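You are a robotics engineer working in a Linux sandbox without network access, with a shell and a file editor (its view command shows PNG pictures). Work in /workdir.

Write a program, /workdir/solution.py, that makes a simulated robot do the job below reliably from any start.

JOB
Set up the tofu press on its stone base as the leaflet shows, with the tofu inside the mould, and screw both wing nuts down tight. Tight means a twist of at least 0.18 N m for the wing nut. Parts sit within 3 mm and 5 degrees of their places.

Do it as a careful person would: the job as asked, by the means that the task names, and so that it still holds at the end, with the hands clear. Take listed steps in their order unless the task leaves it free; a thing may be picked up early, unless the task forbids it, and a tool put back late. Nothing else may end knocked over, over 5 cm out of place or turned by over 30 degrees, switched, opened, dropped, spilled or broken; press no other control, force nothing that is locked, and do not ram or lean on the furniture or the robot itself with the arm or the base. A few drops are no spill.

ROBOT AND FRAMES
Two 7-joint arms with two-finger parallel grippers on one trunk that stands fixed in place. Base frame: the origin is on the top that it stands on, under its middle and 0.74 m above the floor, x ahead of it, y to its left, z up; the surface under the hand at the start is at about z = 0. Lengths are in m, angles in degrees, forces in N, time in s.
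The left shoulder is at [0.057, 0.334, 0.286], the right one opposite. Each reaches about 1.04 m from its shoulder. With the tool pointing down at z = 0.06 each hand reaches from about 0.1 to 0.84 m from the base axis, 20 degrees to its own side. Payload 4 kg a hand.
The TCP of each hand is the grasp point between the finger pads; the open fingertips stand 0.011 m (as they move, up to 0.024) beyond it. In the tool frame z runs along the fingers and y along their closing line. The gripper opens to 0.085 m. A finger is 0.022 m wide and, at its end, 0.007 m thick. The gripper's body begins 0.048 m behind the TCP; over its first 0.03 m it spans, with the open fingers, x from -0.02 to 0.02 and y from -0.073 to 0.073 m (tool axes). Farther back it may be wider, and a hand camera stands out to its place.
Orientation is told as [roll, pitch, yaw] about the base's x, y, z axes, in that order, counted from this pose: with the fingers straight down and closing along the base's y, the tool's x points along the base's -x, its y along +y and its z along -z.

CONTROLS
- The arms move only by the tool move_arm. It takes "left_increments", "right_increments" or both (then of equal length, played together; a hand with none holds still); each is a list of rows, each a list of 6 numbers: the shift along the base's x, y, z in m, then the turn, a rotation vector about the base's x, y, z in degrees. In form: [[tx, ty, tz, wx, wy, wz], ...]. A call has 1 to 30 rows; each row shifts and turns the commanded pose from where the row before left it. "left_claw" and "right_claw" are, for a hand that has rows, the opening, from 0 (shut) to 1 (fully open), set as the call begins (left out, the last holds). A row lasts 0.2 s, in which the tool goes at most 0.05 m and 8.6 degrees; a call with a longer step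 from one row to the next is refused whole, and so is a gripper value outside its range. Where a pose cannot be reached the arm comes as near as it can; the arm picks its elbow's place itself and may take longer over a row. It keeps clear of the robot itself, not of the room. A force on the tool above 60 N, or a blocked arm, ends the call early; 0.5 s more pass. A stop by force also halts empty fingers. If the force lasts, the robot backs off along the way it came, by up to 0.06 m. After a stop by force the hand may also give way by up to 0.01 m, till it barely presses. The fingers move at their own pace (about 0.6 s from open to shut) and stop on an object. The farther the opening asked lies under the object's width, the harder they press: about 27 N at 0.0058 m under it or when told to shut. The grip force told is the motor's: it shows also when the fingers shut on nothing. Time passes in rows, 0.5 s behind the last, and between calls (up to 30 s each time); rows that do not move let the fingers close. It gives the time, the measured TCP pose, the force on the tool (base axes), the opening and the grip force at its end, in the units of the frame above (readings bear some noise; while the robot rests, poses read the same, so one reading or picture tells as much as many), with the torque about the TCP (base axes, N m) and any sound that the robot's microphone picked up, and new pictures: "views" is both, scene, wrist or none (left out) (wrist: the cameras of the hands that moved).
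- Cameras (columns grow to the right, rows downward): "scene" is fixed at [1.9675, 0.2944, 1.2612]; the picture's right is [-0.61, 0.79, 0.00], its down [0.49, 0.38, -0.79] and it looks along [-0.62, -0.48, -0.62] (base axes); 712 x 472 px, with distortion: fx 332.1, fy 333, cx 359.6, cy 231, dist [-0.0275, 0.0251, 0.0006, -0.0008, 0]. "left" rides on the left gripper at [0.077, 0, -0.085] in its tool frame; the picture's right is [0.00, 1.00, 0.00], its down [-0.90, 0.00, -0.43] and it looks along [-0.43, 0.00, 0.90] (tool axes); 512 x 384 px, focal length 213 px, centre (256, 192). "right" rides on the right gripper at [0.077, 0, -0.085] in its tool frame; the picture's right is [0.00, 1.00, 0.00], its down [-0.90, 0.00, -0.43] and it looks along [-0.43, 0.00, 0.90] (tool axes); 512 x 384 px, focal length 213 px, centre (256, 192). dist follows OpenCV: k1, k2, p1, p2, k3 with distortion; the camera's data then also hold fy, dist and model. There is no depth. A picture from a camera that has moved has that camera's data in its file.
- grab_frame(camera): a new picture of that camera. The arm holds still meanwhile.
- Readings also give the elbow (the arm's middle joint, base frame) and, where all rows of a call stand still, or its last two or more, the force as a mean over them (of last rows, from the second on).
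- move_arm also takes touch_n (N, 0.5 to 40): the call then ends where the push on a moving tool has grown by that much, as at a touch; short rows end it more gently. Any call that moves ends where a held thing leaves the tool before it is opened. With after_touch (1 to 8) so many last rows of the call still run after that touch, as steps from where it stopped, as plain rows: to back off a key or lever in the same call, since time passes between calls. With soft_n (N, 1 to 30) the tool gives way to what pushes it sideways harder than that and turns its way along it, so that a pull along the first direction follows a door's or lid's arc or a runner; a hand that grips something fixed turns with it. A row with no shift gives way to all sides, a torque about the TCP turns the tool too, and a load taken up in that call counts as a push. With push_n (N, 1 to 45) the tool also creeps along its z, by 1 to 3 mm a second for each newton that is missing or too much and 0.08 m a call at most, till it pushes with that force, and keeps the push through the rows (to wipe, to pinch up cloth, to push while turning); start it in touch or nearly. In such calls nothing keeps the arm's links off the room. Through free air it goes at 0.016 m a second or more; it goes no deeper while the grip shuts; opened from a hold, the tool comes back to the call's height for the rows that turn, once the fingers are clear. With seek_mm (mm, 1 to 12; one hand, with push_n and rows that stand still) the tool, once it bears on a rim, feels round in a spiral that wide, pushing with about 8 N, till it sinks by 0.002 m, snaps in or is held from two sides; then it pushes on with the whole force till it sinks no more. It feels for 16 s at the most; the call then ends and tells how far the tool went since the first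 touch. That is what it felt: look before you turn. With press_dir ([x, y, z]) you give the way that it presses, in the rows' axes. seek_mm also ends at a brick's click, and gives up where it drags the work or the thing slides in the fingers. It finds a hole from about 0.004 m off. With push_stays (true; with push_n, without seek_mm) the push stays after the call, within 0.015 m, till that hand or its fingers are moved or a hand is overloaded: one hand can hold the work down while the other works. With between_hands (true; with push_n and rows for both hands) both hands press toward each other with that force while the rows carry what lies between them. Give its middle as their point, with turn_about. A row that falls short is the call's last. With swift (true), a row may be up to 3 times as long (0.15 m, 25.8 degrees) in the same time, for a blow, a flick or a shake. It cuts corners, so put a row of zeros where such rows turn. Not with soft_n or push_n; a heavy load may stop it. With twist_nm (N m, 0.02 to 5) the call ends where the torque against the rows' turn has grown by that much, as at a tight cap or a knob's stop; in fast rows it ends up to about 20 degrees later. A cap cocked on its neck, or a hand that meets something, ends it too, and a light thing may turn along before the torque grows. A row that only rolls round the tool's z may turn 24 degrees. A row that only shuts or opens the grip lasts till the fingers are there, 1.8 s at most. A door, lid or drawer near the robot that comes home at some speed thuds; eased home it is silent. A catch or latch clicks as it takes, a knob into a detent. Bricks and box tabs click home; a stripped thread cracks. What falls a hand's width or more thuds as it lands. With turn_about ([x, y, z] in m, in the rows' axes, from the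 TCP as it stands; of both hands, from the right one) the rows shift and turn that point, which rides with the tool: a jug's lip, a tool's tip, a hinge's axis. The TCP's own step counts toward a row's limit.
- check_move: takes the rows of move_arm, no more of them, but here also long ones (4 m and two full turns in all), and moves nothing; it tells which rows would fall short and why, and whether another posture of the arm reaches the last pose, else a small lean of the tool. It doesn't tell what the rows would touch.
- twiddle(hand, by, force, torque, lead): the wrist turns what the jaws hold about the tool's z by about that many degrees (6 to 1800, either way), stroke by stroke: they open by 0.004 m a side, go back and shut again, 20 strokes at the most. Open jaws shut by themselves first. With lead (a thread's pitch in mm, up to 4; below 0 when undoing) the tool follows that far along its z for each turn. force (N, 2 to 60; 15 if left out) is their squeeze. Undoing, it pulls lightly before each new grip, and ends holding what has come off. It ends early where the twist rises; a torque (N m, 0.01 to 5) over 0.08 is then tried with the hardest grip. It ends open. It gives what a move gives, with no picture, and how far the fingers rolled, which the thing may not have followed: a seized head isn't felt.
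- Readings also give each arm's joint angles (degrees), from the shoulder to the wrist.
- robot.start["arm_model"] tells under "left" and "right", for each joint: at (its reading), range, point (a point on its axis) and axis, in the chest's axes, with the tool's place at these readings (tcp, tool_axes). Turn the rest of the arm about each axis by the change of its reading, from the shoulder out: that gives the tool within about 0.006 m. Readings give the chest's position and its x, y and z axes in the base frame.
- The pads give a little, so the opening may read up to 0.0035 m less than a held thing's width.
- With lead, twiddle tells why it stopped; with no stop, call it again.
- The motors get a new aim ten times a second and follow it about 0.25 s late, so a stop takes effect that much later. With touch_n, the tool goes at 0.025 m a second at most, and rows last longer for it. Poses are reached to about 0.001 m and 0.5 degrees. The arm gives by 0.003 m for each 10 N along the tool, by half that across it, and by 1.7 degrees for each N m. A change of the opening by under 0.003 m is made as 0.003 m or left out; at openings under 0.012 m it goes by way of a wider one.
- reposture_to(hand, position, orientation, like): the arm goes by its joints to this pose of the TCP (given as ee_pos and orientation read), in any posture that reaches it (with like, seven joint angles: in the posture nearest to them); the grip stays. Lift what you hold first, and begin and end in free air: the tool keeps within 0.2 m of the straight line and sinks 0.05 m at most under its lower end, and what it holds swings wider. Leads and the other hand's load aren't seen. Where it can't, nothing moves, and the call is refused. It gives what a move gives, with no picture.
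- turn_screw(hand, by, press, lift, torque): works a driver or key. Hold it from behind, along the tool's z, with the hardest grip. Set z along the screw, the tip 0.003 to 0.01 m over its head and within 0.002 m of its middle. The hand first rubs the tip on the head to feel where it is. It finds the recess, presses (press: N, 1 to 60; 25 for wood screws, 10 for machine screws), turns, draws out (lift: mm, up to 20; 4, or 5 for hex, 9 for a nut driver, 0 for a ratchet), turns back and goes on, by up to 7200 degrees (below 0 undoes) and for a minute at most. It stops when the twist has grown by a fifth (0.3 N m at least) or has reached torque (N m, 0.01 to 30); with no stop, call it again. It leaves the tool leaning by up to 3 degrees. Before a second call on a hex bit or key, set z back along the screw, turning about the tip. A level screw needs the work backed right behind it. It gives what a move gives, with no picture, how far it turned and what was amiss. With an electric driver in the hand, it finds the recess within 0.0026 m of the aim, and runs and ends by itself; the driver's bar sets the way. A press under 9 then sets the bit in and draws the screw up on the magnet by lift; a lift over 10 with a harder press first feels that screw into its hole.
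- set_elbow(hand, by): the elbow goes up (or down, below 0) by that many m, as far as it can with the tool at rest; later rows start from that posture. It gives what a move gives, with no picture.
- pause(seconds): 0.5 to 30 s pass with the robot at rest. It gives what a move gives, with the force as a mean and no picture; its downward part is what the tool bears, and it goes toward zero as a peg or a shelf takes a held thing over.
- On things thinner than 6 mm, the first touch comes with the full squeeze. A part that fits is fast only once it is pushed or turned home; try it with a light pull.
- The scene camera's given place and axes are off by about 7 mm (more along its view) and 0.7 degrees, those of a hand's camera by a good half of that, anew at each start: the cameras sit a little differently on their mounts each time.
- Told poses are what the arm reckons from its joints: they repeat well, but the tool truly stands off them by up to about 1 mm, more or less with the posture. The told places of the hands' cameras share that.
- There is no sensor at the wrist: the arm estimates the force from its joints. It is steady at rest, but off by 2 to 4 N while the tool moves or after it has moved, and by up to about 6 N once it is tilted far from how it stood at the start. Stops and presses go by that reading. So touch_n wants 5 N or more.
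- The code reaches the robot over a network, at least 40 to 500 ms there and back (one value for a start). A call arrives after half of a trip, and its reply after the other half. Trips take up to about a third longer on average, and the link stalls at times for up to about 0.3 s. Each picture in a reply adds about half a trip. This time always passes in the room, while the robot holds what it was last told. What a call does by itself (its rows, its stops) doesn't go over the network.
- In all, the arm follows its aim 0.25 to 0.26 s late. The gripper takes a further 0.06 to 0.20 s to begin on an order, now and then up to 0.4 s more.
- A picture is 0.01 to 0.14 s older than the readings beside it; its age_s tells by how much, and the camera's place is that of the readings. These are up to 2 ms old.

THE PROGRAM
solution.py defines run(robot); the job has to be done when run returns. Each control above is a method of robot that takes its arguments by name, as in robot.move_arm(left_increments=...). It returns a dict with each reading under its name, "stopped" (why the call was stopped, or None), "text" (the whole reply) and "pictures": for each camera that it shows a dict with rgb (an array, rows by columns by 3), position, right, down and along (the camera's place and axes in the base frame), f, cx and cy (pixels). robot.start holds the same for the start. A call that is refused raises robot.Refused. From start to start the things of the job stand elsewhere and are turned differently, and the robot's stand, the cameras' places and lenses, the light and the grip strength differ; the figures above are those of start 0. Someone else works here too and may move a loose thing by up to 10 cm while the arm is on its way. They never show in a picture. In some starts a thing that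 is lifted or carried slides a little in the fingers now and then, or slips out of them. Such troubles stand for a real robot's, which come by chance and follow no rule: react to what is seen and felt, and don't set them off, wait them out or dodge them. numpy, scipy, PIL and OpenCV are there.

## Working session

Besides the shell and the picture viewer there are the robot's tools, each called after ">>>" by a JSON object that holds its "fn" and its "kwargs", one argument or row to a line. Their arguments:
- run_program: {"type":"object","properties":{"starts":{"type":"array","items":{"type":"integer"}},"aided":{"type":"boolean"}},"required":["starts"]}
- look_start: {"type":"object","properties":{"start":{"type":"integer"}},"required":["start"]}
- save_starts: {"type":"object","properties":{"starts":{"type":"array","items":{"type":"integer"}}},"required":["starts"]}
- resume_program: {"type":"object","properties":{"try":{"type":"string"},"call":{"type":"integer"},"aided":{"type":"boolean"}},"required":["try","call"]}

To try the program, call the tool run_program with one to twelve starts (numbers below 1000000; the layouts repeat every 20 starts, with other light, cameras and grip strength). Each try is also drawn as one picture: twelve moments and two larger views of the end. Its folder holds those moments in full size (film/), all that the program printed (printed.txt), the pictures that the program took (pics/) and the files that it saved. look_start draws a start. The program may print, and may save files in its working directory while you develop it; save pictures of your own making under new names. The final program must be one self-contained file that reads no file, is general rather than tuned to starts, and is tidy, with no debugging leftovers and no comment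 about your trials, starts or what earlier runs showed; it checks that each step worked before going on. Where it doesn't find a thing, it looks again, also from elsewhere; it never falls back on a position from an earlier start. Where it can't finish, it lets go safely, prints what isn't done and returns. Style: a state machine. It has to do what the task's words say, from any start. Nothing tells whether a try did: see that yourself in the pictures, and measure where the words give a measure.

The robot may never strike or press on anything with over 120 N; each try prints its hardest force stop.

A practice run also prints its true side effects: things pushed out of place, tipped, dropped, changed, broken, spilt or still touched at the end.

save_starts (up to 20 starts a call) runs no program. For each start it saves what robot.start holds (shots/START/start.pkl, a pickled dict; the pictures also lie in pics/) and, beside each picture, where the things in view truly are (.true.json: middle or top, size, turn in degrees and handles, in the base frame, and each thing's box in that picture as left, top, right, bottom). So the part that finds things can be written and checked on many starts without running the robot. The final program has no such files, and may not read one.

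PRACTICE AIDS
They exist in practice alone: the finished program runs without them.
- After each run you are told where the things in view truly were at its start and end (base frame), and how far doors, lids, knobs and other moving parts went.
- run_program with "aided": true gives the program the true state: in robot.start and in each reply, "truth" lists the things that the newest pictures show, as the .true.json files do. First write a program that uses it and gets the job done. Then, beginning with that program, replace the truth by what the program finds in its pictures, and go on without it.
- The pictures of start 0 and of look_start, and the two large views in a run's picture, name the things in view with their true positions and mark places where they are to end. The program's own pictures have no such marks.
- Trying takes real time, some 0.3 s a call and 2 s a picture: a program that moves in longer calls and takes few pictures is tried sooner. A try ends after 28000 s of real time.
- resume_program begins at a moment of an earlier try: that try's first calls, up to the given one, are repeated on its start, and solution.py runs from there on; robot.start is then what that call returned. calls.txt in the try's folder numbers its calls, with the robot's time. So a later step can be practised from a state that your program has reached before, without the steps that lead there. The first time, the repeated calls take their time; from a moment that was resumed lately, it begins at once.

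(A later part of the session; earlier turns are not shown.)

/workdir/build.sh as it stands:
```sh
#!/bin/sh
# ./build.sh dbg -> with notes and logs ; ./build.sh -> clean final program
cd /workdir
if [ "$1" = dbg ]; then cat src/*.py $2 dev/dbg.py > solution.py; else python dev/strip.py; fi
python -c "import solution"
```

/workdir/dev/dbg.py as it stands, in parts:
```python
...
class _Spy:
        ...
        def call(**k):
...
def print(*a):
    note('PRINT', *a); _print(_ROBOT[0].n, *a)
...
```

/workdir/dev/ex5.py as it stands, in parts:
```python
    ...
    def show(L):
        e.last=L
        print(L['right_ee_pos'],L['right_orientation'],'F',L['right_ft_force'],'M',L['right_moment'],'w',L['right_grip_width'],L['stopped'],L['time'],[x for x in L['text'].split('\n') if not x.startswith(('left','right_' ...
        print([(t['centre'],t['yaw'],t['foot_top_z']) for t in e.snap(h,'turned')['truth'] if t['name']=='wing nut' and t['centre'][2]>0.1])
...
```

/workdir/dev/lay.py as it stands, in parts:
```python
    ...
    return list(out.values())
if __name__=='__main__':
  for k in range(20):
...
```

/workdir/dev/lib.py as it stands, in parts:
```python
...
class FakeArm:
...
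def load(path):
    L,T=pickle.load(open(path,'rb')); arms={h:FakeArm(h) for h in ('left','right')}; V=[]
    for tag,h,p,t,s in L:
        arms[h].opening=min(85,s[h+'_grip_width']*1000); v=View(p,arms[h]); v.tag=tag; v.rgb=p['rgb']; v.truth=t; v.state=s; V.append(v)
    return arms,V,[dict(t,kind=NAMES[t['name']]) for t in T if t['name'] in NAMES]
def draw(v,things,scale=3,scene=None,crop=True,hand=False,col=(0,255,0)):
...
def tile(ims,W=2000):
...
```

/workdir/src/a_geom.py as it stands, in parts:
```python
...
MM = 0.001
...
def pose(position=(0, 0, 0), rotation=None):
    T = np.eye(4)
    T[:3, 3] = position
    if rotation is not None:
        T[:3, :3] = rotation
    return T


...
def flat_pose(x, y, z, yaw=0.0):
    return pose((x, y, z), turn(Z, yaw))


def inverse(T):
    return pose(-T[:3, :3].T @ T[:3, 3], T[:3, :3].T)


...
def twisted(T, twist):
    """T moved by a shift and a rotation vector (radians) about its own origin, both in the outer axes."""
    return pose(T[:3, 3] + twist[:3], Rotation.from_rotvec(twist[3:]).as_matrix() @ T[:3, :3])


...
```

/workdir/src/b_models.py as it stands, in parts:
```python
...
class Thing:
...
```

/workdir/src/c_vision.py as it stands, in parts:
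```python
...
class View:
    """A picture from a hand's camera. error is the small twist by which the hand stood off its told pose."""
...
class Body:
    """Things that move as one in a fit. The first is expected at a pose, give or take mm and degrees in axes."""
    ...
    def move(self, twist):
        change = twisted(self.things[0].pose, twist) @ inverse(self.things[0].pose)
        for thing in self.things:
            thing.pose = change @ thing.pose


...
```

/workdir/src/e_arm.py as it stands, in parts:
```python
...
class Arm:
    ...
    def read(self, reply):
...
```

```bash
cd /workdir && cat src/g_parts.py src/h_job.py; cat dev/dbg.py dev/lib.py
```

```text
# ---------------------------------------------------------------- how each part is gripped and where it goes

Grip = namedtuple("Grip", "hand width cost")
"""hand: the hand's pose in the part's frame; width: the part's width between the pads (mm)."""

ORDER = ["drain board", "tofu", "long board", "long board", "short board", "short board",
         "pressing board", "block", "crossbar", "wing nut", "wing nut"]

# How far above its seat a part first meets a close fit, and its sideways play there (mm).
Fit = namedtuple("Fit", "entry play")
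FITS = {"drain board": Fit(4, 1.5), "tofu": Fit(2, 2.0), "long board": Fit(20, 1.0), "short board": Fit(60, 0.7),
        "pressing board": Fit(16, 1.3), "block": Fit(27, 1.0), "crossbar": Fit(31, 0.6), "wing nut": Fit(11, 0.6)}


def grip_at(tips, width, yaw, lean, cost=0.0):
    """A grip whose fingertips end around the point tips (mm), closing along the part's y turned by yaw."""
    rotation = hand_rotation(yaw, lean)
    return Grip(pose((tips - rotation[:, 2] * finger_reach(width)) * MM, rotation), width, cost)


def grips(kind):
    """The ways to hold an upright part for fitting it."""
    def top_grips(tips, width, leans, yaws=(0, 180)):
        return [grip_at(np.add(tips, (0, 0, 11 * np.sin(np.radians(abs(lean))))), width, yaw, lean, rank)
                for rank, lean in enumerate(leans) for yaw in yaws]

    all_round = range(0, 360, 30)
    if kind == "drain board":
        return [grip for side in SIGNS for grip in top_grips((0, 46.85 * side, 17.5), 13.7, (0, 10, -10))]
    if kind == "tofu":
        return top_grips((0, 0, 8), 52, (15, 25, 0, -15))
    if kind == "long board":
        return top_grips((0, 0, 46.5), 10, (10, 0, -10))
    if kind == "short board":
        return [grip_at(np.array([8 * np.sign(lean) * np.cos(np.radians(yaw)), 0, 49.5]), 10, yaw, lean, rank)
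                for rank, lean in enumerate((18, -18)) for yaw in (0, 180)]
    if kind == "pressing board":
        return top_grips((0, 0, 19), 15, (0, 10, -10, -20), all_round)
    if kind == "block":
        return top_grips((0, 0, 12), 42, (0, 10, -10, -20), all_round)
    if kind == "crossbar":
        return top_grips((0, 0, 2), 28, (10, 0, -10))
    return top_grips((0, 0, 8), NUT_SPAN, (0,), (90, 270))


def seats(bench, kind):
    """The poses, in the base's frame, at which a part may end, judged by the parts that sit there already."""
    def on(below, x, y, z):
        return levelled(below, below[2, 3]) @ pose((x * MM, y * MM, z * MM))

    def middle(poses):
        return np.mean([place[:3, 3] for place in poses], axis=0)

    if kind == "drain board":
        places = [on(np.eye(4), 0, 0, RECESS_FLOOR)]
    elif kind == "tofu":
        places = [on(*bench.seated("drain board"), 0, 0, SLAT_TOP)]
    elif kind == "long board":
        places = [on(*bench.seated("drain board"), 0, 34 * side, PLATE_TOP) for side in SIGNS]
        for first in bench.seated(kind):
            taken, free = sorted(places, key=lambda place: gap(place, first)[0])
            places = [shifted(free, np.clip(first[:3, 3] - taken[:3, 3], -0.5 * MM, 0.5 * MM) * (1, 1, 0))]
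    elif kind == "short board":
        places = []
        for end in SIGNS:
            a, b = (apply(board, (0.055 * end * np.sign(board[0, 0]), 0, 0)) for board in bench.seated("long board"))
            across = 90 + np.clip(wrap(heading(b - a) - 90, 180), -0.7, 0.7)
            places.append(flat_pose(*(a + b) / 2, across))
        places = [place for place in places if all(gap(place, other)[0] > 0.02 for other in bench.seated(kind))]
    elif kind == "pressing board":
        sides, ends = bench.seated("long board"), bench.seated("short board")
        yaw = np.mean([wrap(heading(side[:3, 0]), 180) for side in sides])
        places = [flat_pose(middle(ends)[0], middle(sides)[1], bench.seated("tofu")[0][2, 3] + 36 * MM, yaw)]
    elif kind == "block":
        places = [on(*bench.seated("pressing board"), 0, 0, 10) @ flat_pose(0, 0, 0, yaw) for yaw in (0, 60, 120)]
    elif kind == "crossbar":
        places = [flat_pose(0, 0, max(bench.seated("block")[0][2, 3] + 36 * MM, SHOULDER * MM))]
    else:
        places = [flat_pose(STUD_X * MM * end, 0, (STUD_TOP - FITS[kind].entry) * MM, yaw)
                  for end in SIGNS for yaw in (0, 45, 90, 135)
                  if all(nut[0, 3] * end < 0 for nut in bench.seated(kind))]
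    return [place @ flat_pose(0, 0, 0, yaw) for place in places for yaw in (0, 180)]


def misfit(part, goal):
    """How far the part's underside lies beside the goal's at its worst point, and how far above it at most (mm)."""
    corners = part.shape.corners[part.shape.corners[:, 2] < MM]
    if part.kind in ("block", "wing nut"):
        corners = np.zeros((1, 3))
    error = (apply(inverse(goal) @ part.pose, corners) - corners) / MM
    return np.abs(error[:, :2]).max(), error[:, 2].max()


# ---------------------------------------------------------------- the job, as a state machine

class Job:
    """Each state is a method that does one thing, checks it, and returns the next state."""

    ATTEMPTS = 7
    SIDES = {"right": ["drain board", "tofu", "pressing board", "block", "wing nut"],
             "left": ["crossbar", "long board", "long board", "short board", "short board", "wing nut"]}

    def __init__(self, robot):
        self.arms = {name: Arm(robot, name) for name in ("right", "left")}
        self.arm = self.arms["right"]
        self.bench = Bench()
        self.todo = list(ORDER)
        self.part = None
        self.hold = None
        self.grip = self.seat = None
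        self.troubles = 0
        self.surveys = 0

    def run(self):
        state = self.get_bearings
        while state:
            try:
                note(state.__name__, self.todo[:1])
                state = state()
            except Trouble as trouble:
                print(f"{self.todo[0]}: {trouble}")
                return

    # ------------------------------------------------------------ moving about

    def is_clear(self, place, opening, margin, hold=None, ignoring=None):
        """Whether the hand at a pose, and the part if it is held there, stay margin mm off all else."""
        things = [thing for thing in self.bench.things if thing is not ignoring]
        if hold is not None:
            things = [thing for thing in things if thing is not self.part]
            if clearance(self.part.shape, place @ hold, things) < margin * MM:
                return False
        return clearance(hand_model(round(opening)), place, things) > margin * MM

    def way(self, start, goal, opening, hold=None):
        """Waypoints up from start, across at the lowest clear height, and down to goal."""
        arm = self.arm
        for height in np.arange(max(start[2, 3], goal[2, 3]), 0.45, 0.02):
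            ends = [shifted(place, Z * (height - place[2, 3])) for place in (start, goal)]
            if all(self.is_clear(place, opening, 15, hold)
                   for place in arm.route(ends[1:], stride=0.025, swing=20, start=ends[0])):
                return [*ends, goal]
        raise Trouble("there is no clear way for the hand")

    def travel(self, goal, opening=None):
        waypoints = self.way(self.arm.pose, goal, opening or self.arm.opening, self.hold)
        if not self.arm.can_reach(waypoints):
            raise Trouble(f"the {self.arm.name} arm cannot reach its goal")
        self.arm.go(*waypoints, opening=opening, stride=0.035 if self.hold is None else 0.02)

    def use(self, arm):
        if arm is not self.arm:
            self.park()
        self.arm = arm

    def park(self):
        self.travel(pose((0.40, 0.46 * self.arm.side, 0.30), hand_rotation(90 * self.arm.side)), FULL_OPENING)

    def look_at(self, target, distance, angles):
        """Pictures of a target, each from about a (turn from the easiest yaw, slant) that the hand can take."""
        views = []
        for swing, slant in angles:
            yaw = self.arm.easy_yaw(pose(target)) - self.arm.side * swing
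            options = (viewing_pose(target, yaw + dy, slant + ds, distance + dd)
                       for dd in (0, 0.04, 0.08) for dy in (0, 25, -25, 50, -50) for ds in (0, 12, 24, -12))
            for place in options:
                if self.arm.slack(place) > 10 and self.is_clear(place, FULL_OPENING, 17):
                    self.travel(place, FULL_OPENING)
                    views.append(self.arm.look())
                    break
        if not views:
            raise Trouble("the hand finds no place to look from")
        return views

    def overview(self):
        """Pictures of the table on the side of the arm, from other places each time."""
        arm, views = self.arm, []
        nudge = np.array([(0, 0), (0.05, -0.06), (-0.04, 0.06)][self.surveys % 3])
        for spot, yaw in (((0.52, 0.28), 35), ((0.44, 0.20), 90), ((0.44, 0.28), 140)):
            x, y = spot + nudge
            place = viewing_pose(np.array([x, y * arm.side, 0]), yaw * arm.side, 18, 0.44)
            self.travel(place, FULL_OPENING)
            views.append(arm.look())
        return views

    # ------------------------------------------------------------ states: finding things

    def get_bearings(self):
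        """Finds the base and the furnishings, and learns how each camera sits on its hand."""
        bench = self.bench
        for arm in self.arms.values():
            self.arm = arm
            views = self.overview()
            if not bench.press:
                finds = [find for view in views
                         for find in bench.detect([view], "base", rest_poses("base", (0.52, 0), 0), 0.2, 2)]
                share, base = max(finds, key=lambda find: find[0])
                note("base", share)
                if share < 0.5:
                    raise Trouble("the stone base was not found")
                bench.press = [base]
            self.calibrate()
            for kind, poses, reach in (
                    ("leaflet", [flat_pose(0.2, 0, 0, yaw) for yaw in range(70, 111, 2)], 0.16),
                    ("tray", rest_poses("tray", (0.48, 0.29 * arm.side), 0), 0.2)):
                if kind == "tray" or not bench.furnishings:
                    finds = bench.detect(views, kind, poses, reach, 6)
                    note(kind, [round(f[0], 2) for f in finds])
                    bench.furnishings += [thing for share, thing in finds[:1] if share > 0.45]
            self.take_stock(views)
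            self.park()
        return self.next_part

    def calibrate(self):
        """Looks at the base from all round, and finds the camera mount with which the pictures agree."""
        arm, base = self.arm, self.bench.base
        views = self.look_at(base.pose[:3, 3] + 0.05 * Z, 0.30, ((-100, 25), (-35, 15), (35, 40), (100, 5), (60, 15)))
        for view in views:
            poses = [levelled(base.pose, 0) @ flat_pose(0, 0, 0, swing) for swing in (-2, 0, 2)]
            view.error[:3] = base.pose[:3, 3] - search([view], base.shape, poses, 0.03)[0][:3, 3]
        body = Body([base], (30, 30, 0.7), (0.05, 0.05, 10), expected=levelled(base.pose, 0))
        fit(views, [body], [], reaches=(7, 6, 5, 4, 3, 3), view_play=(6, 0.5))
        fit(views, [body], [], reaches=(3, 3, 2, 2, 2, 2), calibrate=arm)
        note("cal", [round(support([view], base, []), 2) for view in views], twist_between(CAMERA, arm.mount) * 1000)
        if len(views) < 3 or min(support([view], base, []) for view in views) < 0.55:
            arm.mount = CAMERA
            raise Trouble(f"the pictures of the {arm.name} camera do not agree")
        arm.outline_margin = 1.5 * MM
        arm.grey = np.median(np.vstack([view.sample(view.project(apply(base.pose, base.shape.core[:16]))[0])
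                                        for view in views]), axis=0)

    def take_stock(self, views):
        """Finds the loose parts that are still to be fitted on this arm's side."""
        bench, side = self.bench, self.arm.side
        bench.loose = [part for part in bench.loose if part.pose[1, 3] * side < 0]
        for kind in self.SIDES[self.arm.name]:
            if sum(part.kind == kind for part in bench.loose) < self.todo.count(kind):
                poses = rest_poses(kind, (0.46, 0.29 * side), (13 if kind == "crossbar" else 3) * MM)
                finds = bench.detect(views, kind, poses, 0.24)
                note(kind, [round(f[0], 2) for f in finds], finds[0][1].centre * 1000 if finds else "")
                bench.loose += [part for share, part in finds[:1] if share > 0.42]

    def next_part(self):
        if not self.todo or self.todo[0] == "wing nut":
            return self.finish
        self.part = next(part for part in self.bench.loose if part.kind == self.todo[0])
        self.use(self.arms["left" if self.part.pose[1, 3] > 0 else "right"])
        return self.examine

    def examine(self):
        """Takes a close look at the part from two sides."""
        part, bench = self.part, self.bench
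        views = self.look_at(part.centre, 0.14 + 0.6 * part.shape.radius, ((50, 22), (-50, 22)))
        poses = [part.pose @ flat_pose(0, 0, 0, swing) for swing in (0, -3, 3)]
        part.pose = search(views, part.shape, poses, 0.015)[0]
        fit(views, [Body([part], (5, 5, 4), (2, 2, 5))], bench.things, reaches=(6, 5, 4, 3, 2, 2))
        share = support(views, part, bench.things)
        note("examine", share, part.pose[:3, 3] * 1000, Rotation.from_matrix(part.pose[:3, :3]).as_euler("xyz", degrees=True))
        if share < 0.5:
            raise Trouble("it is not where it was seen")
        return self.plan

    # ------------------------------------------------------------ states: fitting a part

    def plan(self):
        """Chooses a grip and a seat such that the hand is free and at ease both at the part and at the press."""
        part, arm, base = self.part, self.arm, self.bench.base
        lift = (FITS[part.kind].entry + 15) * MM * Z
        options = []
        for grip in grips(part.kind):
            for seat in seats(self.bench, part.kind):
                at_part, at_seat = part.pose @ grip.hand, base.pose @ seat @ grip.hand
                slack = min(arm.slack(place) for place in (at_part, at_seat, shifted(at_seat, lift + 0.03 * Z)))
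                if slack > 4:
                    options.append((grip.cost + 100 / slack + gap(at_part, at_seat)[1] / 90, grip, seat))
        for _, grip, seat in sorted(options, key=lambda option: option[0]):
            at_part, at_seat = part.pose @ grip.hand, base.pose @ seat @ grip.hand
            if (self.is_clear(at_part, grip.width + 12, 1, ignoring=part)
                    and self.is_clear(at_seat, grip.width + 7, 1, ignoring=part)):
                self.grip, self.seat = grip, seat
                note("plan", grip.cost, arm.slack(at_part), arm.slack(at_seat))
                return self.pick
        raise Trouble("no grip is free both at the part and at its seat")

    def pick(self):
        """Looks once more from just above, then grips the part and lifts it."""
        part, arm, grip = self.part, self.arm, self.grip
        opening = grip.width + 12
        self.travel(shifted(part.pose @ grip.hand, 0.05 * Z), opening)
        view = arm.look()
        fit([view], [Body([part], (2, 2, 0.5), (0.3, 0.3, 2))], self.bench.things, view_play=(0.01, 0.001))
        share = support([view], part, self.bench.things)
        if share < 0.5:
            raise Trouble("it is no longer where it was seen")
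        goal = part.pose @ grip.hand
        arm.go(shifted(goal, 0.022 * Z), stride=0.015)
        touched = arm.feel(goal)
        if touched and gap(arm.pose, goal)[0] > 3 * MM:
            raise Trouble("the fingers met something")
        arm.set_opening(grip.width - 2 if part.kind == "tofu" else 0)
        note("pick", share, touched, twist_between(goal, arm.pose)[:3] * 1000, arm.opening, arm.squeeze)
        if abs(arm.opening - grip.width) > 4:
            raise Trouble("the fingers did not close on it")
        self.hold = inverse(arm.pose) @ part.pose
        arm.go(shifted(arm.pose, 0.025 * Z), stride=0.008)
        self.watch(press=False)
        return self.carry

    def watch(self, press=True):
        """Measures in a new picture how the part sits in the hand, and where the press is."""
        part, bench = self.part, self.bench
        view = self.arm.look()
        if self.arm.opening < self.grip.width - 4:
            raise Trouble("it slipped out of the fingers")
        part.pose = view.hand @ self.hold
        bodies = [Body([part], (2, 0.7, 1), (1, 3, 1), axes=view.hand[:3, :3])] + [bench.press_body()] * press
        fit([view], bodies, bench.things, reaches=(5, 4, 3, 3, 2, 2), view_play=(0.01, 0.001))
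        self.hold = inverse(view.hand) @ part.pose
        drift = twist_between(inverse(self.grip.hand), self.hold)
        error = twist_between(self.seat, inverse(bench.base.pose) @ part.pose)
        note("  watch", support([view], part, bench.things), support([view], bench.base, bench.things), "hold",
             drift[:3] * 1000, np.degrees(drift[3:]), "err", error[:3] * 1000, np.degrees(error[3:]), "F", self.arm.force)
        record(view, bench.things)

    def hand_for(self, height):
        """The hand's pose that brings the part so many mm above its seat."""
        return self.bench.base.pose @ shifted(self.seat, height * MM * Z) @ inverse(self.hold)

    def carry(self):
        self.travel(self.hand_for(FITS[self.part.kind].entry + 14))
        return self.line_up

    def line_up(self):
        """Steers the part by sight till it hangs just over its close fit."""
        entry, play = FITS[self.part.kind]
        self.watch()
        for tries, height in enumerate((8, 4.5, 2.5, 2.5, 2.5, 2.5, 2.5)):
            self.arm.go(self.hand_for(entry + height), stride=0.005)
            self.watch()
            if height < 3 and misfit(self.part, self.bench.base.pose @ self.seat)[0] < play * (0.35 + 0.05 * tries):
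                break
        return self.lower

    def lower(self):
        """Lets the part down onto its seat by feel."""
        arm, part = self.arm, self.part
        height = misfit(part, self.bench.base.pose @ self.seat)[1]
        touched = arm.feel(shifted(arm.pose, -(height + 2) * MM * Z), touch=5)
        self.watch()
        height = misfit(part, self.bench.base.pose @ self.seat)[1]
        note("lower", touched, height)
        if height > 2:
            raise Trouble("it does not go home")
        return self.release

    def release(self):
        arm = self.arm
        arm.set_opening(self.grip.width + 7)
        self.hold = None
        arm.go(shifted(arm.pose, 0.05 * Z), stride=0.012)
        return self.inspect

    def inspect(self):
        """Checks from two sides that the part sits where it should."""
        part, bench = self.part, self.bench
        views = self.look_at(part.centre, 0.21, ((-45, 22), (45, 22)))
        fit(views, [Body([part], 3, 3), bench.press_body()], bench.things)
        error = twist_between(self.seat, inverse(bench.base.pose) @ part.pose)
        note("INSPECT", part.kind, support(views, part, bench.things), error[:3] * 1000, np.degrees(error[3:]))
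        for view in views:
            record(view, bench.things)
        seen = inverse(bench.base.pose) @ part.pose
        part.pose = bench.base.pose @ levelled(seen, self.seat[2, 3])
        fit(views, [Body([part], (2, 2, 0.3), (0.1, 0.1, 2)), bench.press_body()], bench.things, reaches=(2, 2, 2))
        bench.loose.remove(part)
        bench.press.append(part)
        self.todo.pop(0)
        return self.next_part

    def finish(self):
        self.park()


def run(robot):
    Job(robot).run()


import pickle as _pickle, time as _time
np.set_printoptions(precision=2, suppress=True, linewidth=200)
_LOG, _OUT, _ROBOT = [], [], []
def note(*a):
    _OUT.append('%4d ' % _ROBOT[0].n + ' '.join('%.2f' % x if isinstance(x, float) else str(x) for x in a).replace('np.float64',''))
def record(view, things):
    _LOG.append(dict(n=view.n, hand=view.arm.name, camera=view.camera, told=view.told, error=view.error, mount=view.arm.mount, things=[(t.kind, t.pose.copy()) for t in things]))
class _Spy:
    def __init__(s, robot):
        s.r = robot; s.start = robot.start; s.n = 0; s.pics = {}; s.last = robot.start
    def __getattr__(s, name):
        def call(**k):
            s.n += 1
            o = getattr(s.r, name)(**k)
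            if name == 'grab_frame':
                s.pics[s.n] = (k['camera'], o['pictures'][k['camera']], o.get('truth'), {a: b for a, b in s.last.items() if a not in ('pictures', 'text', 'arm_model', 'truth')})
            elif name == 'check_move':
                if 'short' in o['text']: note('   check:', o['text'][:200])
            else:
                s.last = o
                if o['stopped'] and 'touch' not in o['stopped']: note('   stop:', o['stopped'])
                for line in o['text'].split('\n'):
                    if 'sound' in line or 'heard' in line: note('   SOUND', line)
            return o
        return call
_init = View.__init__
def _view_init(self, picture, arm):
    _init(self, picture, arm); self.n = _ROBOT[0].n
View.__init__ = _view_init
_print = print
def print(*a):
    note('PRINT', *a); _print(_ROBOT[0].n, *a)
_run = run
def run(robot):
    spy = _Spy(robot); _ROBOT[:] = [spy]; t0 = _time.process_time()
    try:
        _run(spy)
    finally:
        note('cpu', _time.process_time() - t0)
        open('notes.txt', 'w').write('\n'.join(_OUT) + '\n')
        _pickle.dump((spy.pics, _LOG), open('log.pkl', 'wb'))
import glob,pickle,time,sys
exec(''.join(open(f).read() for f in sorted(glob.glob('/workdir/src/*.py'))))
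np.set_printoptions(precision=2,suppress=True,linewidth=170)
class FakeArm:
    def __init__(s,name): s.name=name; s.mount=CAMERA; s.outline_margin=8*MM; s.opening=85
NAMES={'stone press base':'base','drain board':'drain board','block of tofu':'tofu','pressing board':'pressing board','round pressure block':'block','press crossbar':'crossbar','long mould board':'long board','short mould board':'short board','wing nut':'wing nut','mould board tray':'tray','tofu tray':'tray','tofu press leaflet':'leaflet'}
def load(path):
    L,T=pickle.load(open(path,'rb')); arms={h:FakeArm(h) for h in ('left','right')}; V=[]
    for tag,h,p,t,s in L:
        arms[h].opening=min(85,s[h+'_grip_width']*1000); v=View(p,arms[h]); v.tag=tag; v.rgb=p['rgb']; v.truth=t; v.state=s; V.append(v)
    return arms,V,[dict(t,kind=NAMES[t['name']]) for t in T if t['name'] in NAMES]
def draw(v,things,scale=3,scene=None,crop=True,hand=False,col=(0,255,0)):
    im=cv2.resize(np.ascontiguousarray(v.rgb[:,:,::-1]),None,fx=scale,fy=scale,interpolation=cv2.INTER_CUBIC); A=[]
    for t in things:
        i=v.visible_edges(t,scene or things)
        if len(i): A.append(v.project(apply(t.pose,t.shape.points[i]))[0])
    if hand:
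        sh=Shape(v.hand_shape.solids[2:],spacing=2); A.append(v.project(apply(v.hand,sh.points[v.facing_edges(sh,v.hand)]))[0].clip(-5,600))
    if not A: return im
    p=(np.vstack(A)+.5)*scale-.5
    for a in p: cv2.circle(im,tuple(np.round(a*8).astype(int)),6,col,-1,cv2.LINE_AA,3)
    if not crop: return im
    lo=np.maximum(p.min(0)-30,0).astype(int); hi=(p.max(0)+30).astype(int)
    return im[lo[1]:hi[1],lo[0]:hi[0]]
def tile(ims,W=2000):
    rows=[];cur=[];w=0
    for im in ims:
        if w+im.shape[1]>W and cur: rows.append(cur);cur=[];w=0
        cur.append(im);w+=im.shape[1]
    rows.append(cur); WW=max(sum(i.shape[1] for i in r) for r in rows); out=[]
    for r in rows:
        o=np.zeros((max(i.shape[0] for i in r),WW,3),np.uint8);x=0
        for i in r: o[:i.shape[0],x:x+i.shape[1]]=i;x+=i.shape[1]
        out.append(o)
    return np.vstack(out)
```

```bash
cd /workdir && cat runs/011_start0/notes.txt; ls runs/011_start0; cat > dev/show.py <<'EOF'
# usage: show.py run call [call...] -> overlay of the recorded things on pictures (or plain picture)
exec(open('/workdir/dev/lib.py').read())
import os
run=sys.argv[1]; run=run if os.path.isdir(run) else sorted(glob.glob(f'/workdir/runs/{run}*'))[-1]
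P,R=pickle.load(open(run+'/log.pkl','rb')); R={r['n']:r for r in R}
def view(n):
    h,p,t,s=P[n]; a=FakeArm(h); a.opening=min(85,s[h+'_grip_width']*1000); a.outline_margin=1.5*MM; a.grey=np.ones(3); v=View(p,a); v.rgb=p['rgb']; v.truth=t; v.state=s; things=[]
    ms=[r['mount'] for r in R.values() if r['hand']==h]
    if ms: a.mount=ms[-1]
    if n in R:
        a.mount=R[n]['mount']; v.error=R[n]['error']; things=[Thing(k,T) for k,T in R[n]['things']]
    return v,things
if __name__=='__main__' and len(sys.argv)>2:
    ims=[]; sc=float(os.environ.get('S',2)); crop=os.environ.get('C')
    for a in sys.argv[2:]:
        plain=a.endswith('p'); n=int(a.rstrip('p')); n=min(P,key=lambda k:abs(k-n))
        v,things=view(n); im=draw(v,[] if plain else things,scale=sc,crop=False)
        if crop:
            x0,y0,x1,y1=[int(int(c)*sc) for c in crop.split(',')]; im=im[y0:y1,x0:x1].copy()
        cv2.putText(im,str(n),(5,20),0,0.7,(0,0,255),2); ims.append(im)
    cv2.imwrite('/workdir/v/s.png',tile(ims,2100))
EOF
python dev/show.py 011 200 190
```

```text
   0 get_bearings ['drain board']
   9 base 0.82
  24 cal [(0.79), (0.76), (0.78), (0.83), (0.73)] [ 1.2   2.71  3.23  3.79 -0.91  3.41]
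  24 leaflet [(1.0), (0.47), (0.47), (0.43), (0.27), (0.25)]
  24 tray [(0.93)]
  24 drain board [(0.76), (0.55), (0.55), (0.46)] [ 558.21 -218.17   20.14]
  24 tofu [(0.85), (0.59), (0.52)] [ 444.46 -262.98   24.01]
  24 pressing board [(0.86), (0.44), (0.4), (0.38)] [ 364.06 -259.65   25.58]
  24 block [(0.87), (0.25)] [ 446.52 -143.68   23.05]
  24 wing nut [(0.65), (0.27)] [ 378.6  -114.08   15.4 ]
  50 cal [(0.69), (0.64), (0.73), (0.6), (0.65)] [-0.94 -0.05 -6.14  1.16  3.01  3.83]
  50 tray [(0.83), (0.62), (0.54), (0.5), (0.44)]
  50 crossbar [(0.75)] [473.43 450.14  20.46]
  50 long board [(0.7), (0.62), (0.52), (0.48)] [437.8  330.97  34.79]
  50 long board [(0.62), (0.5), (0.45), (0.42)] [488.44 330.37  35.59]
  50 short board [(0.71), (0.56), (0.54), (0.52)] [538.39 330.96  35.66]
  50 short board [(0.56), (0.38), (0.38), (0.25)] [588.   330.87  35.17]
  50 wing nut [(0.53), (0.3)] [342.71 363.81  14.22]
  52 next_part ['drain board']
  54 examine ['drain board']
  60 examine 0.82 [ 558.25 -217.57    4.4 ] [ 0.29  0.14 87.68]
  60 plan ['drain board']
  60 plan 0 46.01 49.52
  60 pick ['drain board']
  66 pick 0.82 False [-0.23 -0.16  0.97] 14.10 26.90
  68   watch 0.78 0.00 hold [-0.02 -0.35  0.88] [-0.15  0.13 -0.  ] err [-174.89  227.3     5.43] [  0.36  -0.22 107.87] F [-0.9  1.8 -0.8]
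  68 carry ['drain board']
  71 line_up ['drain board']
  72 cpu 19.09
calls.txt
film
film.png
log.pkl
notes.txt
pics
printed.txt
solution.py
```

View /workdir/v/s.png

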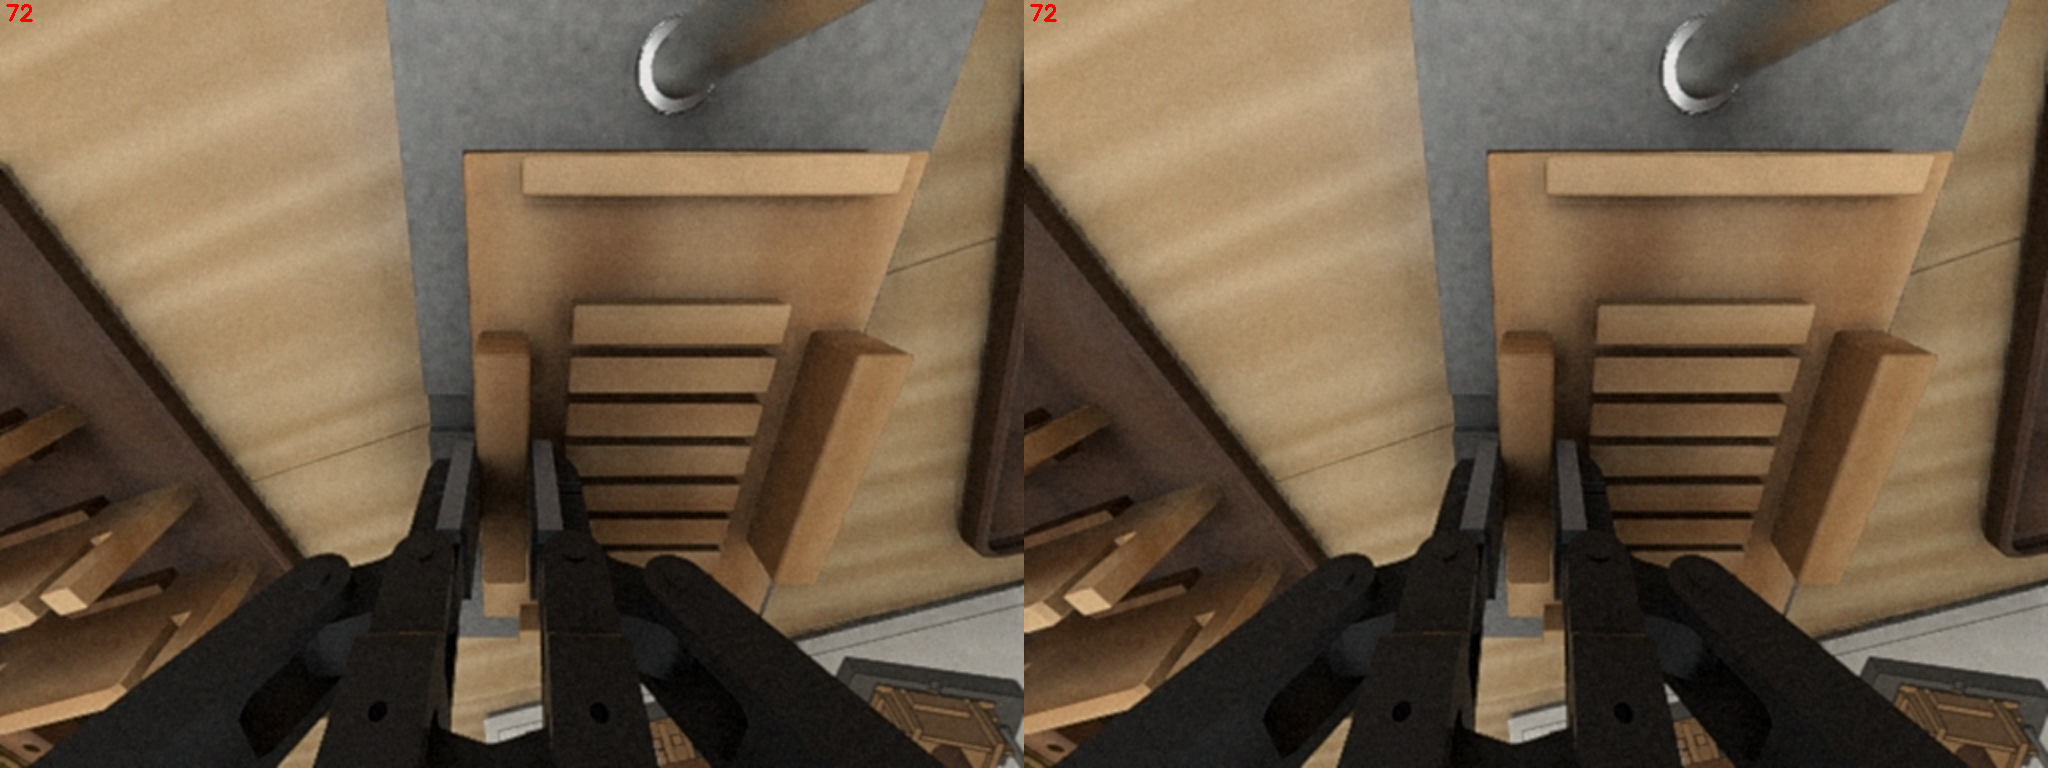

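```bash
cd /workdir && tail -20 runs/011_start0/printed.txt; tail -5 runs/011_start0/calls.txt | cut -c1-250
```

```text
  File "solution.py", line 1234, in run
    _run(spy)
    ~~~~^^^^^
  File "solution.py", line 1195, in run
    Job(robot).run()
    ~~~~~~~~~~~~~~^^
  File "solution.py", line 929, in run
    state = state()
  File "solution.py", line 1146, in line_up
    self.watch()
    ~~~~~~~~~~^^
  File "solution.py", line 1131, in watch
    note("  watch", support([view], part, bench.things), support([view], bench.base, bench.things), "hold",
                                                         ~~~~~~~^^^^^^^^^^^^^^^^^^^^^^^^^^^^^^^^^^
  File "solution.py", line 415, in support
    return sum(hits) / max(len(hits), 0.5 * facing / len(views))
           ~~~~~~~~~~^~~~~~~~~~~~~~~~~~~~~~~~~~~~~~~~~~~~~~~~~~~
ZeroDivisionError: division by zero
68 107.1 s grab_frame
69 107.7 s check_move
70 114.4 s move_arm
71 115.6 s move_arm
72 115.8 s grab_frame
```

```bash
cd /workdir && python - <<'EOF'
exec(open('/workdir/dev/lib.py').read())
t=Thing('tofu',flat_pose(.4,.2,0,33)); b=Body([t],1,1)
for i in range(40):
    b.move(np.random.randn(6)*1e-3)
    if i%10==9: print(np.linalg.det(t.pose[:3,:3]))
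import re
s=open('src/c_vision.py').read()
s=s.replace("""        change = twisted(self.things[0].pose, twist) @ inverse(self.things[0].pose)
""","""        origin = pose(self.things[0].pose[:3, 3])
        change = twisted(origin, twist) @ inverse(origin)
""")
s=s.replace("return sum(hits) / max(len(hits), 0.5 * facing / len(views))","return sum(hits) / max(len(hits), 0.5 * facing / len(views), 1)")
open('src/c_vision.py','w').write(s)
s=open('src/a_geom.py').read()
s=s.replace("""def inverse(T):
    return pose(-T[:3, :3].T @ T[:3, 3], T[:3, :3].T)
""","""def inverse(T):
    return np.linalg.inv(T)
""")
open('src/a_geom.py','w').write(s)
EOF
./build.sh dbg
```

```text
1.0000000000119778
1.000000707259628
1.0426472992974993
nan<string>:441: RuntimeWarning: overflow encountered in matmul
<string>:443: RuntimeWarning: invalid value encountered in matmul
numpy/linalg/_linalg.py:2431: RuntimeWarning: invalid value encountered in det
  r = _umath_linalg.det(a, signature=signature)
```

>>> {"fn": "run_program", "kwargs": {
  "starts": [0],
  "aided": true
}}

```text
start 0: the program ran to its end; ended at 258 s after 193 calls; force stops 0; side effects: tofu long0 is still touched; picture: runs/012_start0/film.png
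truly, at the start (base frame, m): stone press base middle [0.471, 0.059, 0.076], turned -20.0 degrees; drain board middle [0.558, -0.219, 0.019], turned 88.0 degrees; block of tofu middle [0.444, -0.264, 0.023], turned 88.0 degrees; pressing board middle [0.363, -0.261, 0.024], turned 88.0 degrees; round pressure block middle [0.446, -0.144, 0.023], turned 88.0 degrees; press crossbar middle [0.474, 0.45, 0.02], turned -180.0 degrees; long mould board middle [0.489, 0.33, 0.035], turned 90.0 degrees; short mould board middle [0.589, 0.33, 0.035], turned 90.0 degrees; long mould board middle [0.439, 0.33, 0.035], turned 90.0 degrees; short mould board middle [0.539, 0.33, 0.035], turned 90.0 degrees; wing nut middle [0.378, -0.115, 0.014], turned 25.0 degrees; wing nut middle [0.342, 0.364, 0.014], turned -170.0 degrees; tofu press leaflet middle [0.184, -0.015, 0.133], turned 93.0 degrees; mould board tray middle [0.474, 0.365, 0.009], turned 90.0 degrees; tofu tray middle [0.478, -0.216, 0.007], turned 88.0 degrees
truly, at the end (base frame, m): stone press base middle [0.471, 0.059, 0.076], turned -20.0 degrees; drain board middle [0.472, 0.059, 0.036], turned -20.0 degrees; block of tofu middle [0.443, -0.268, 0.023], turned 87.0 degrees; pressing board middle [0.363, -0.261, 0.024], turned 88.0 degrees; round pressure block middle [0.446, -0.144, 0.023], turned 88.0 degrees; press crossbar middle [0.474, 0.45, 0.02], turned -180.0 degrees; long mould board middle [0.483, 0.091, 0.068], turned 160.0 degrees; short mould board middle [0.589, 0.33, 0.035], turned 90.0 degrees; long mould board middle [0.46, 0.028, 0.06], turned 160.0 degrees; short mould board middle [0.539, 0.33, 0.035], turned 90.0 degrees; wing nut middle [0.375, -0.117, 0.014], turned 25.0 degrees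; wing nut middle [0.342, 0.364, 0.014], turned -170.0 degrees; mould board tray middle [0.474, 0.365, 0.009], turned 90.0 degrees; tofu press leaflet middle [0.184, -0.015, 0.133], turned 93.0 degrees; tofu tray middle [0.478, -0.216, 0.007], turned 88.0 degrees
193 long board: it does not go home
```

```bash
cd /workdir && sed -n '18,200p' runs/012_start0/notes.txt | cut -c1-190
```

```text
  50 wing nut [(0.5), (0.31)] [342.02 364.2   13.41]
  52 next_part ['drain board']
  54 examine ['drain board']
  60 examine 0.82 [ 558.41 -217.46    4.55] [ 0.27  0.14 87.67]
  60 plan ['drain board']
  60 plan 0 46.02 49.64
  60 pick ['drain board']
  66 pick 0.84 False [ 0.02 -0.23  0.12] 14.10 26.90
  68   watch 0.80 0.00 hold [-0.54 -0.47 -0.18] [-0.44 -0.4   0.05] err [-177.    230.7     5.92] [  0.43  -0.12 107.73] F [-0.4  2.  -1.8]
  68 carry ['drain board']
  71 line_up ['drain board']
  72   watch 0.77 0.31 hold [-0.65 -0.45 -0.08] [-0.3  -0.58  0.09] err [ 0.27  0.51 18.35] [ 0.02 -0.43  0.28] F [ 0.   0.6 -1.3]
  74   watch 0.79 0.45 hold [-0.64 -0.44 -0.06] [-0.31 -0.5   0.08] err [ 1.31  0.48 10.74] [ 0.18  0.11 -0.19] F [-0.6  1.4 -0.5]
  76   watch 0.78 0.36 hold [-0.66 -0.43 -0.02] [-0.3  -0.51  0.09] err [ 0.12 -0.21  8.66] [-0.3  -0.31 -0.25] F [ 0.6  2.  -1.5]
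  78   watch 0.80 0.42 hold [-0.64 -0.45 -0.02] [-0.28 -0.46  0.09] err [-0.45 -0.01  5.86] [-0.11  0.2   0.32] F [ 0.9  1.2 -1. ]
  80   watch 0.78 0.36 hold [-0.65 -0.44 -0.03] [-0.3  -0.5   0.08] err [-0.1   0.2   7.12] [ 0.23 -0.14 -0.22] F [-0.2  1.  -1.5]
  80 lower ['drain board']
  82   watch 0.79 0.52 hold [-0.68 -0.48 -0.04] [-0.26 -0.58  0.09] err [ 0.13 -0.13 -2.22] [ 0.19 -0.3  -0.15] F [ 0.3  1.3 -1.7]
  82 lower False -1.61
  82 release ['drain board']
  84 inspect ['drain board']
  90 INSPECT drain board 0.81 [ 0.2   0.13 -2.34] [-0.05  0.04  0.03]
  90 next_part ['tofu']
  90 examine ['tofu']
  96 examine 0.89 [ 443.98 -262.93    3.19] [ 1.04 -0.06 87.63]
  96 plan ['tofu']
  96 plan 0 23.43 39.63
  96 pick ['tofu']
 102    stop: stopped in row 1 (right hand): the held thing left the tool; the commanded pose is now the measured one
 102 pick 0.94 False [ 0.08 -0.18 -0.41] 50.40 0.10
 104   watch 0.27 0.00 hold [ 1.17 -0.03 -0.28] [-0.28 -1.28  0.2 ] err [-85.32 312.1  -11.48] [  0.77  -1.85 107.81] F [-1.   1.8 -1. ]
 104 carry ['tofu']
 106 line_up ['tofu']
 107   watch 0.44 0.46 hold [ 2.52 -0.45 -0.66] [-0.62 -1.01 -0.05] err [-0.02 -0.38 18.21] [0.33 0.32 0.27] F [0.2 0.7 0.5]
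 109   watch 0.42 0.42 hold [ 3.74 -0.53  0.75] [-0.78  0.91 -0.25] err [-1.64  0.05  8.5 ] [ 0.33  1.76 -0.09] F [-0.6 -0.6  0.1]
 111   watch 0.42 0.44 hold [ 5.27 -0.54  1.3 ] [-0.95  1.46 -0.18] err [-1.65  0.04  6.65] [ 0.03  0.79 -0.19] F [-0.6 -0.4  0. ]
 113   watch 0.50 0.43 hold [ 5.65 -0.35  1.48] [-0.88  0.14  0.29] err [-0.43  0.44  4.16] [ 0.04 -1.22 -0.1 ] F [ 0.  -0.4 -0.5]
 113 lower ['tofu']
 115   watch 0.46 0.33 hold [ 6.11 -0.44  1.75] [-0.65  0.82  0.18] err [-0.86  0.09 -3.03] [-0.16 -0.54  0.04] F [-0.7  0.1 -1.5]
 115 lower False -2.51
 115 release ['tofu']
 117 inspect ['tofu']
 123 INSPECT tofu 0.37 [-2.1  -0.62  0.05] [ 0.79 -1.32 -0.15]
 123 next_part ['long board']
 125 examine ['long board']
 131 examine 0.75 [437.58 331.08   4.27] [ 0.86 -0.06 90.04]
 131 plan ['long board']
 131 plan 1 37.81 67.00
 131 pick ['long board']
 137 pick 0.86 False [ 0.2  -0.02  0.08] 9.90 26.80
 139   watch 0.57 0.00 hold [ 1.02 -0.33  0.1 ] [ 0.4   0.23 -0.01] err [ 125.47 -276.25   -0.18] [  0.41  -0.54 -69.57] F [-0.9 -0.4 -2.6]
 139 carry ['long board']
 141 line_up ['long board']
 142   watch 0.83 0.75 hold [-0.25 -0.26  0.29] [ 0.35 -0.52  0.08] err [-0.05 -1.2  33.87] [-0.17 -0.64 -0.41] F [-3.5 -0.8 -0.5]
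 144   watch 0.76 0.74 hold [ 0.65 -0.21  0.22] [ 0.34 -0.74 -0.02] err [-1.17 -0.52 28.62] [ 0.13 -0.46  0.19] F [-1.4  0.4  0.7]
 146   watch 0.75 0.71 hold [ 1.11 -0.22  0.23] [ 0.36 -0.34 -0.02] err [ 0.1  -0.01 24.59] [-0.06  0.65  0.18] F [-1.1  0.1 -1.8]
 148   watch 0.69 0.72 hold [ 1.58 -0.23  0.06] [ 0.35  0.03 -0.02] err [-0.87  0.8  22.78] [0.14 0.33 0.23] F [-0.4  2.1 -1.5]
 150   watch 0.47 0.69 hold [ 1.35 -0.23  0.11] [ 0.35 -0.14 -0.04] err [ 0.38 -1.09 22.49] [-0.16 -0.32 -0.23] F [-0.5  0.1  0.1]
 152   watch 0.47 0.73 hold [ 1.36 -0.25  0.1 ] [ 0.35 -0.15 -0.02] err [-0.03  0.59 22.28] [ 0.12  0.17 -0.28] F [-1.4  2.  -0.5]
 154   watch 0.55 0.71 hold [ 1.69 -0.24  0.01] [ 0.32  0.12 -0.02] err [-0.37  0.6  22.54] [0.14 0.43 0.21] F [-2.6  2.4 -0.7]
 156   watch 0.75 0.71 hold [ 2.41 -0.29 -0.24] [ 0.38  0.61 -0.08] err [-1.25 -0.72 22.58] [-0.2   0.47  0.29] F [-1.3  0.9 -0.3]
 156 lower ['long board']
 157    stop: stopped in row 7 (left hand): the force on the tool changed by as much as was asked; the commanded pose now lies on the row's line, as far along as the tool got
 158   watch 0.78 0.61 hold [ 2.47 -0.34 -0.21] [ 0.43  0.14 -0.01] err [-1.14 -0.71  0.24] [-0.26 -0.13  0.26] F [-2.7  0.   2. ]
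 158 lower True 0.43
 158 release ['long board']
 160 inspect ['long board']
 166 INSPECT long board 0.63 [ 0.79 -0.83 -0.42] [-0.17 -0.27  0.2 ]
 166 next_part ['long board']
 166 examine ['long board']
 172 examine 0.76 [487.63 331.03   4.43] [ 0.88 -0.18 90.06]
 172 plan ['long board']
 172 plan 0 28.40 75.77
 172 pick ['long board']
 178 pick 0.83 False [-0.85  0.59  0.13] 9.90 26.40
 180   watch 0.72 0.00 hold [ 0.22 -0.75 -0.2 ] [ 0.93 -0.48  0.05] err [  77.06 -226.52    0.84] [ -0.5   -0.33 -69.43] F [ 1.   1.7 -2.6]
 180 carry ['long board']
 182 line_up ['long board']
 183   watch 0.74 0.71 hold [-0.48 -0.87 -0.07] [ 1.1  -1.17 -0.  ] err [ 0.79  0.97 33.77] [ 0.19 -0.86  0.08] F [-0.5  0.9  0.5]
 185   watch 0.72 0.73 hold [-0.71 -1.    0.03] [ 1.21 -1.5   0.01] err [-0.14  0.21 27.68] [-0.07 -0.49  0.07] F [-0.8  0.6  0.8]
 187   watch 0.79 0.67 hold [-0.94 -1.05  0.04] [ 1.24 -1.84  0.03] err [-0.45 -0.18 23.84] [-0.25 -0.16  0.13] F [-0.3  0.9 -0.6]
 189   watch 0.79 0.69 hold [-0.99 -1.09  0.01] [ 1.24 -1.91  0.05] err [ 0.69 -0.97 22.76] [-0.27 -0.26 -0.42] F [ 1.   0.5 -1.5]
 191   watch 0.78 0.68 hold [-1.06 -1.09  0.02] [ 1.29 -2.    0.01] err [-0.39  0.25 22.01] [-0.07  0.06  0.09] F [-2.   1.5 -1.1]
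 191 lower ['long board']
 192    stop: stopped in row 6 (left hand): the force on the tool changed by as much as was asked; the commanded pose now lies on the row's line, as far along as the tool got
 193   watch 0.76 0.56 hold [-0.88 -1.03 -0.09] [ 1.1  -1.78  0.1 ] err [-0.1  0.4  7.8] [ 0.12  0.28 -0.02] F [ 0.2  1.  -0.6]
 193 lower True 8.18
 193 PRINT long board: it does not go home
 193 cpu 23.36
```

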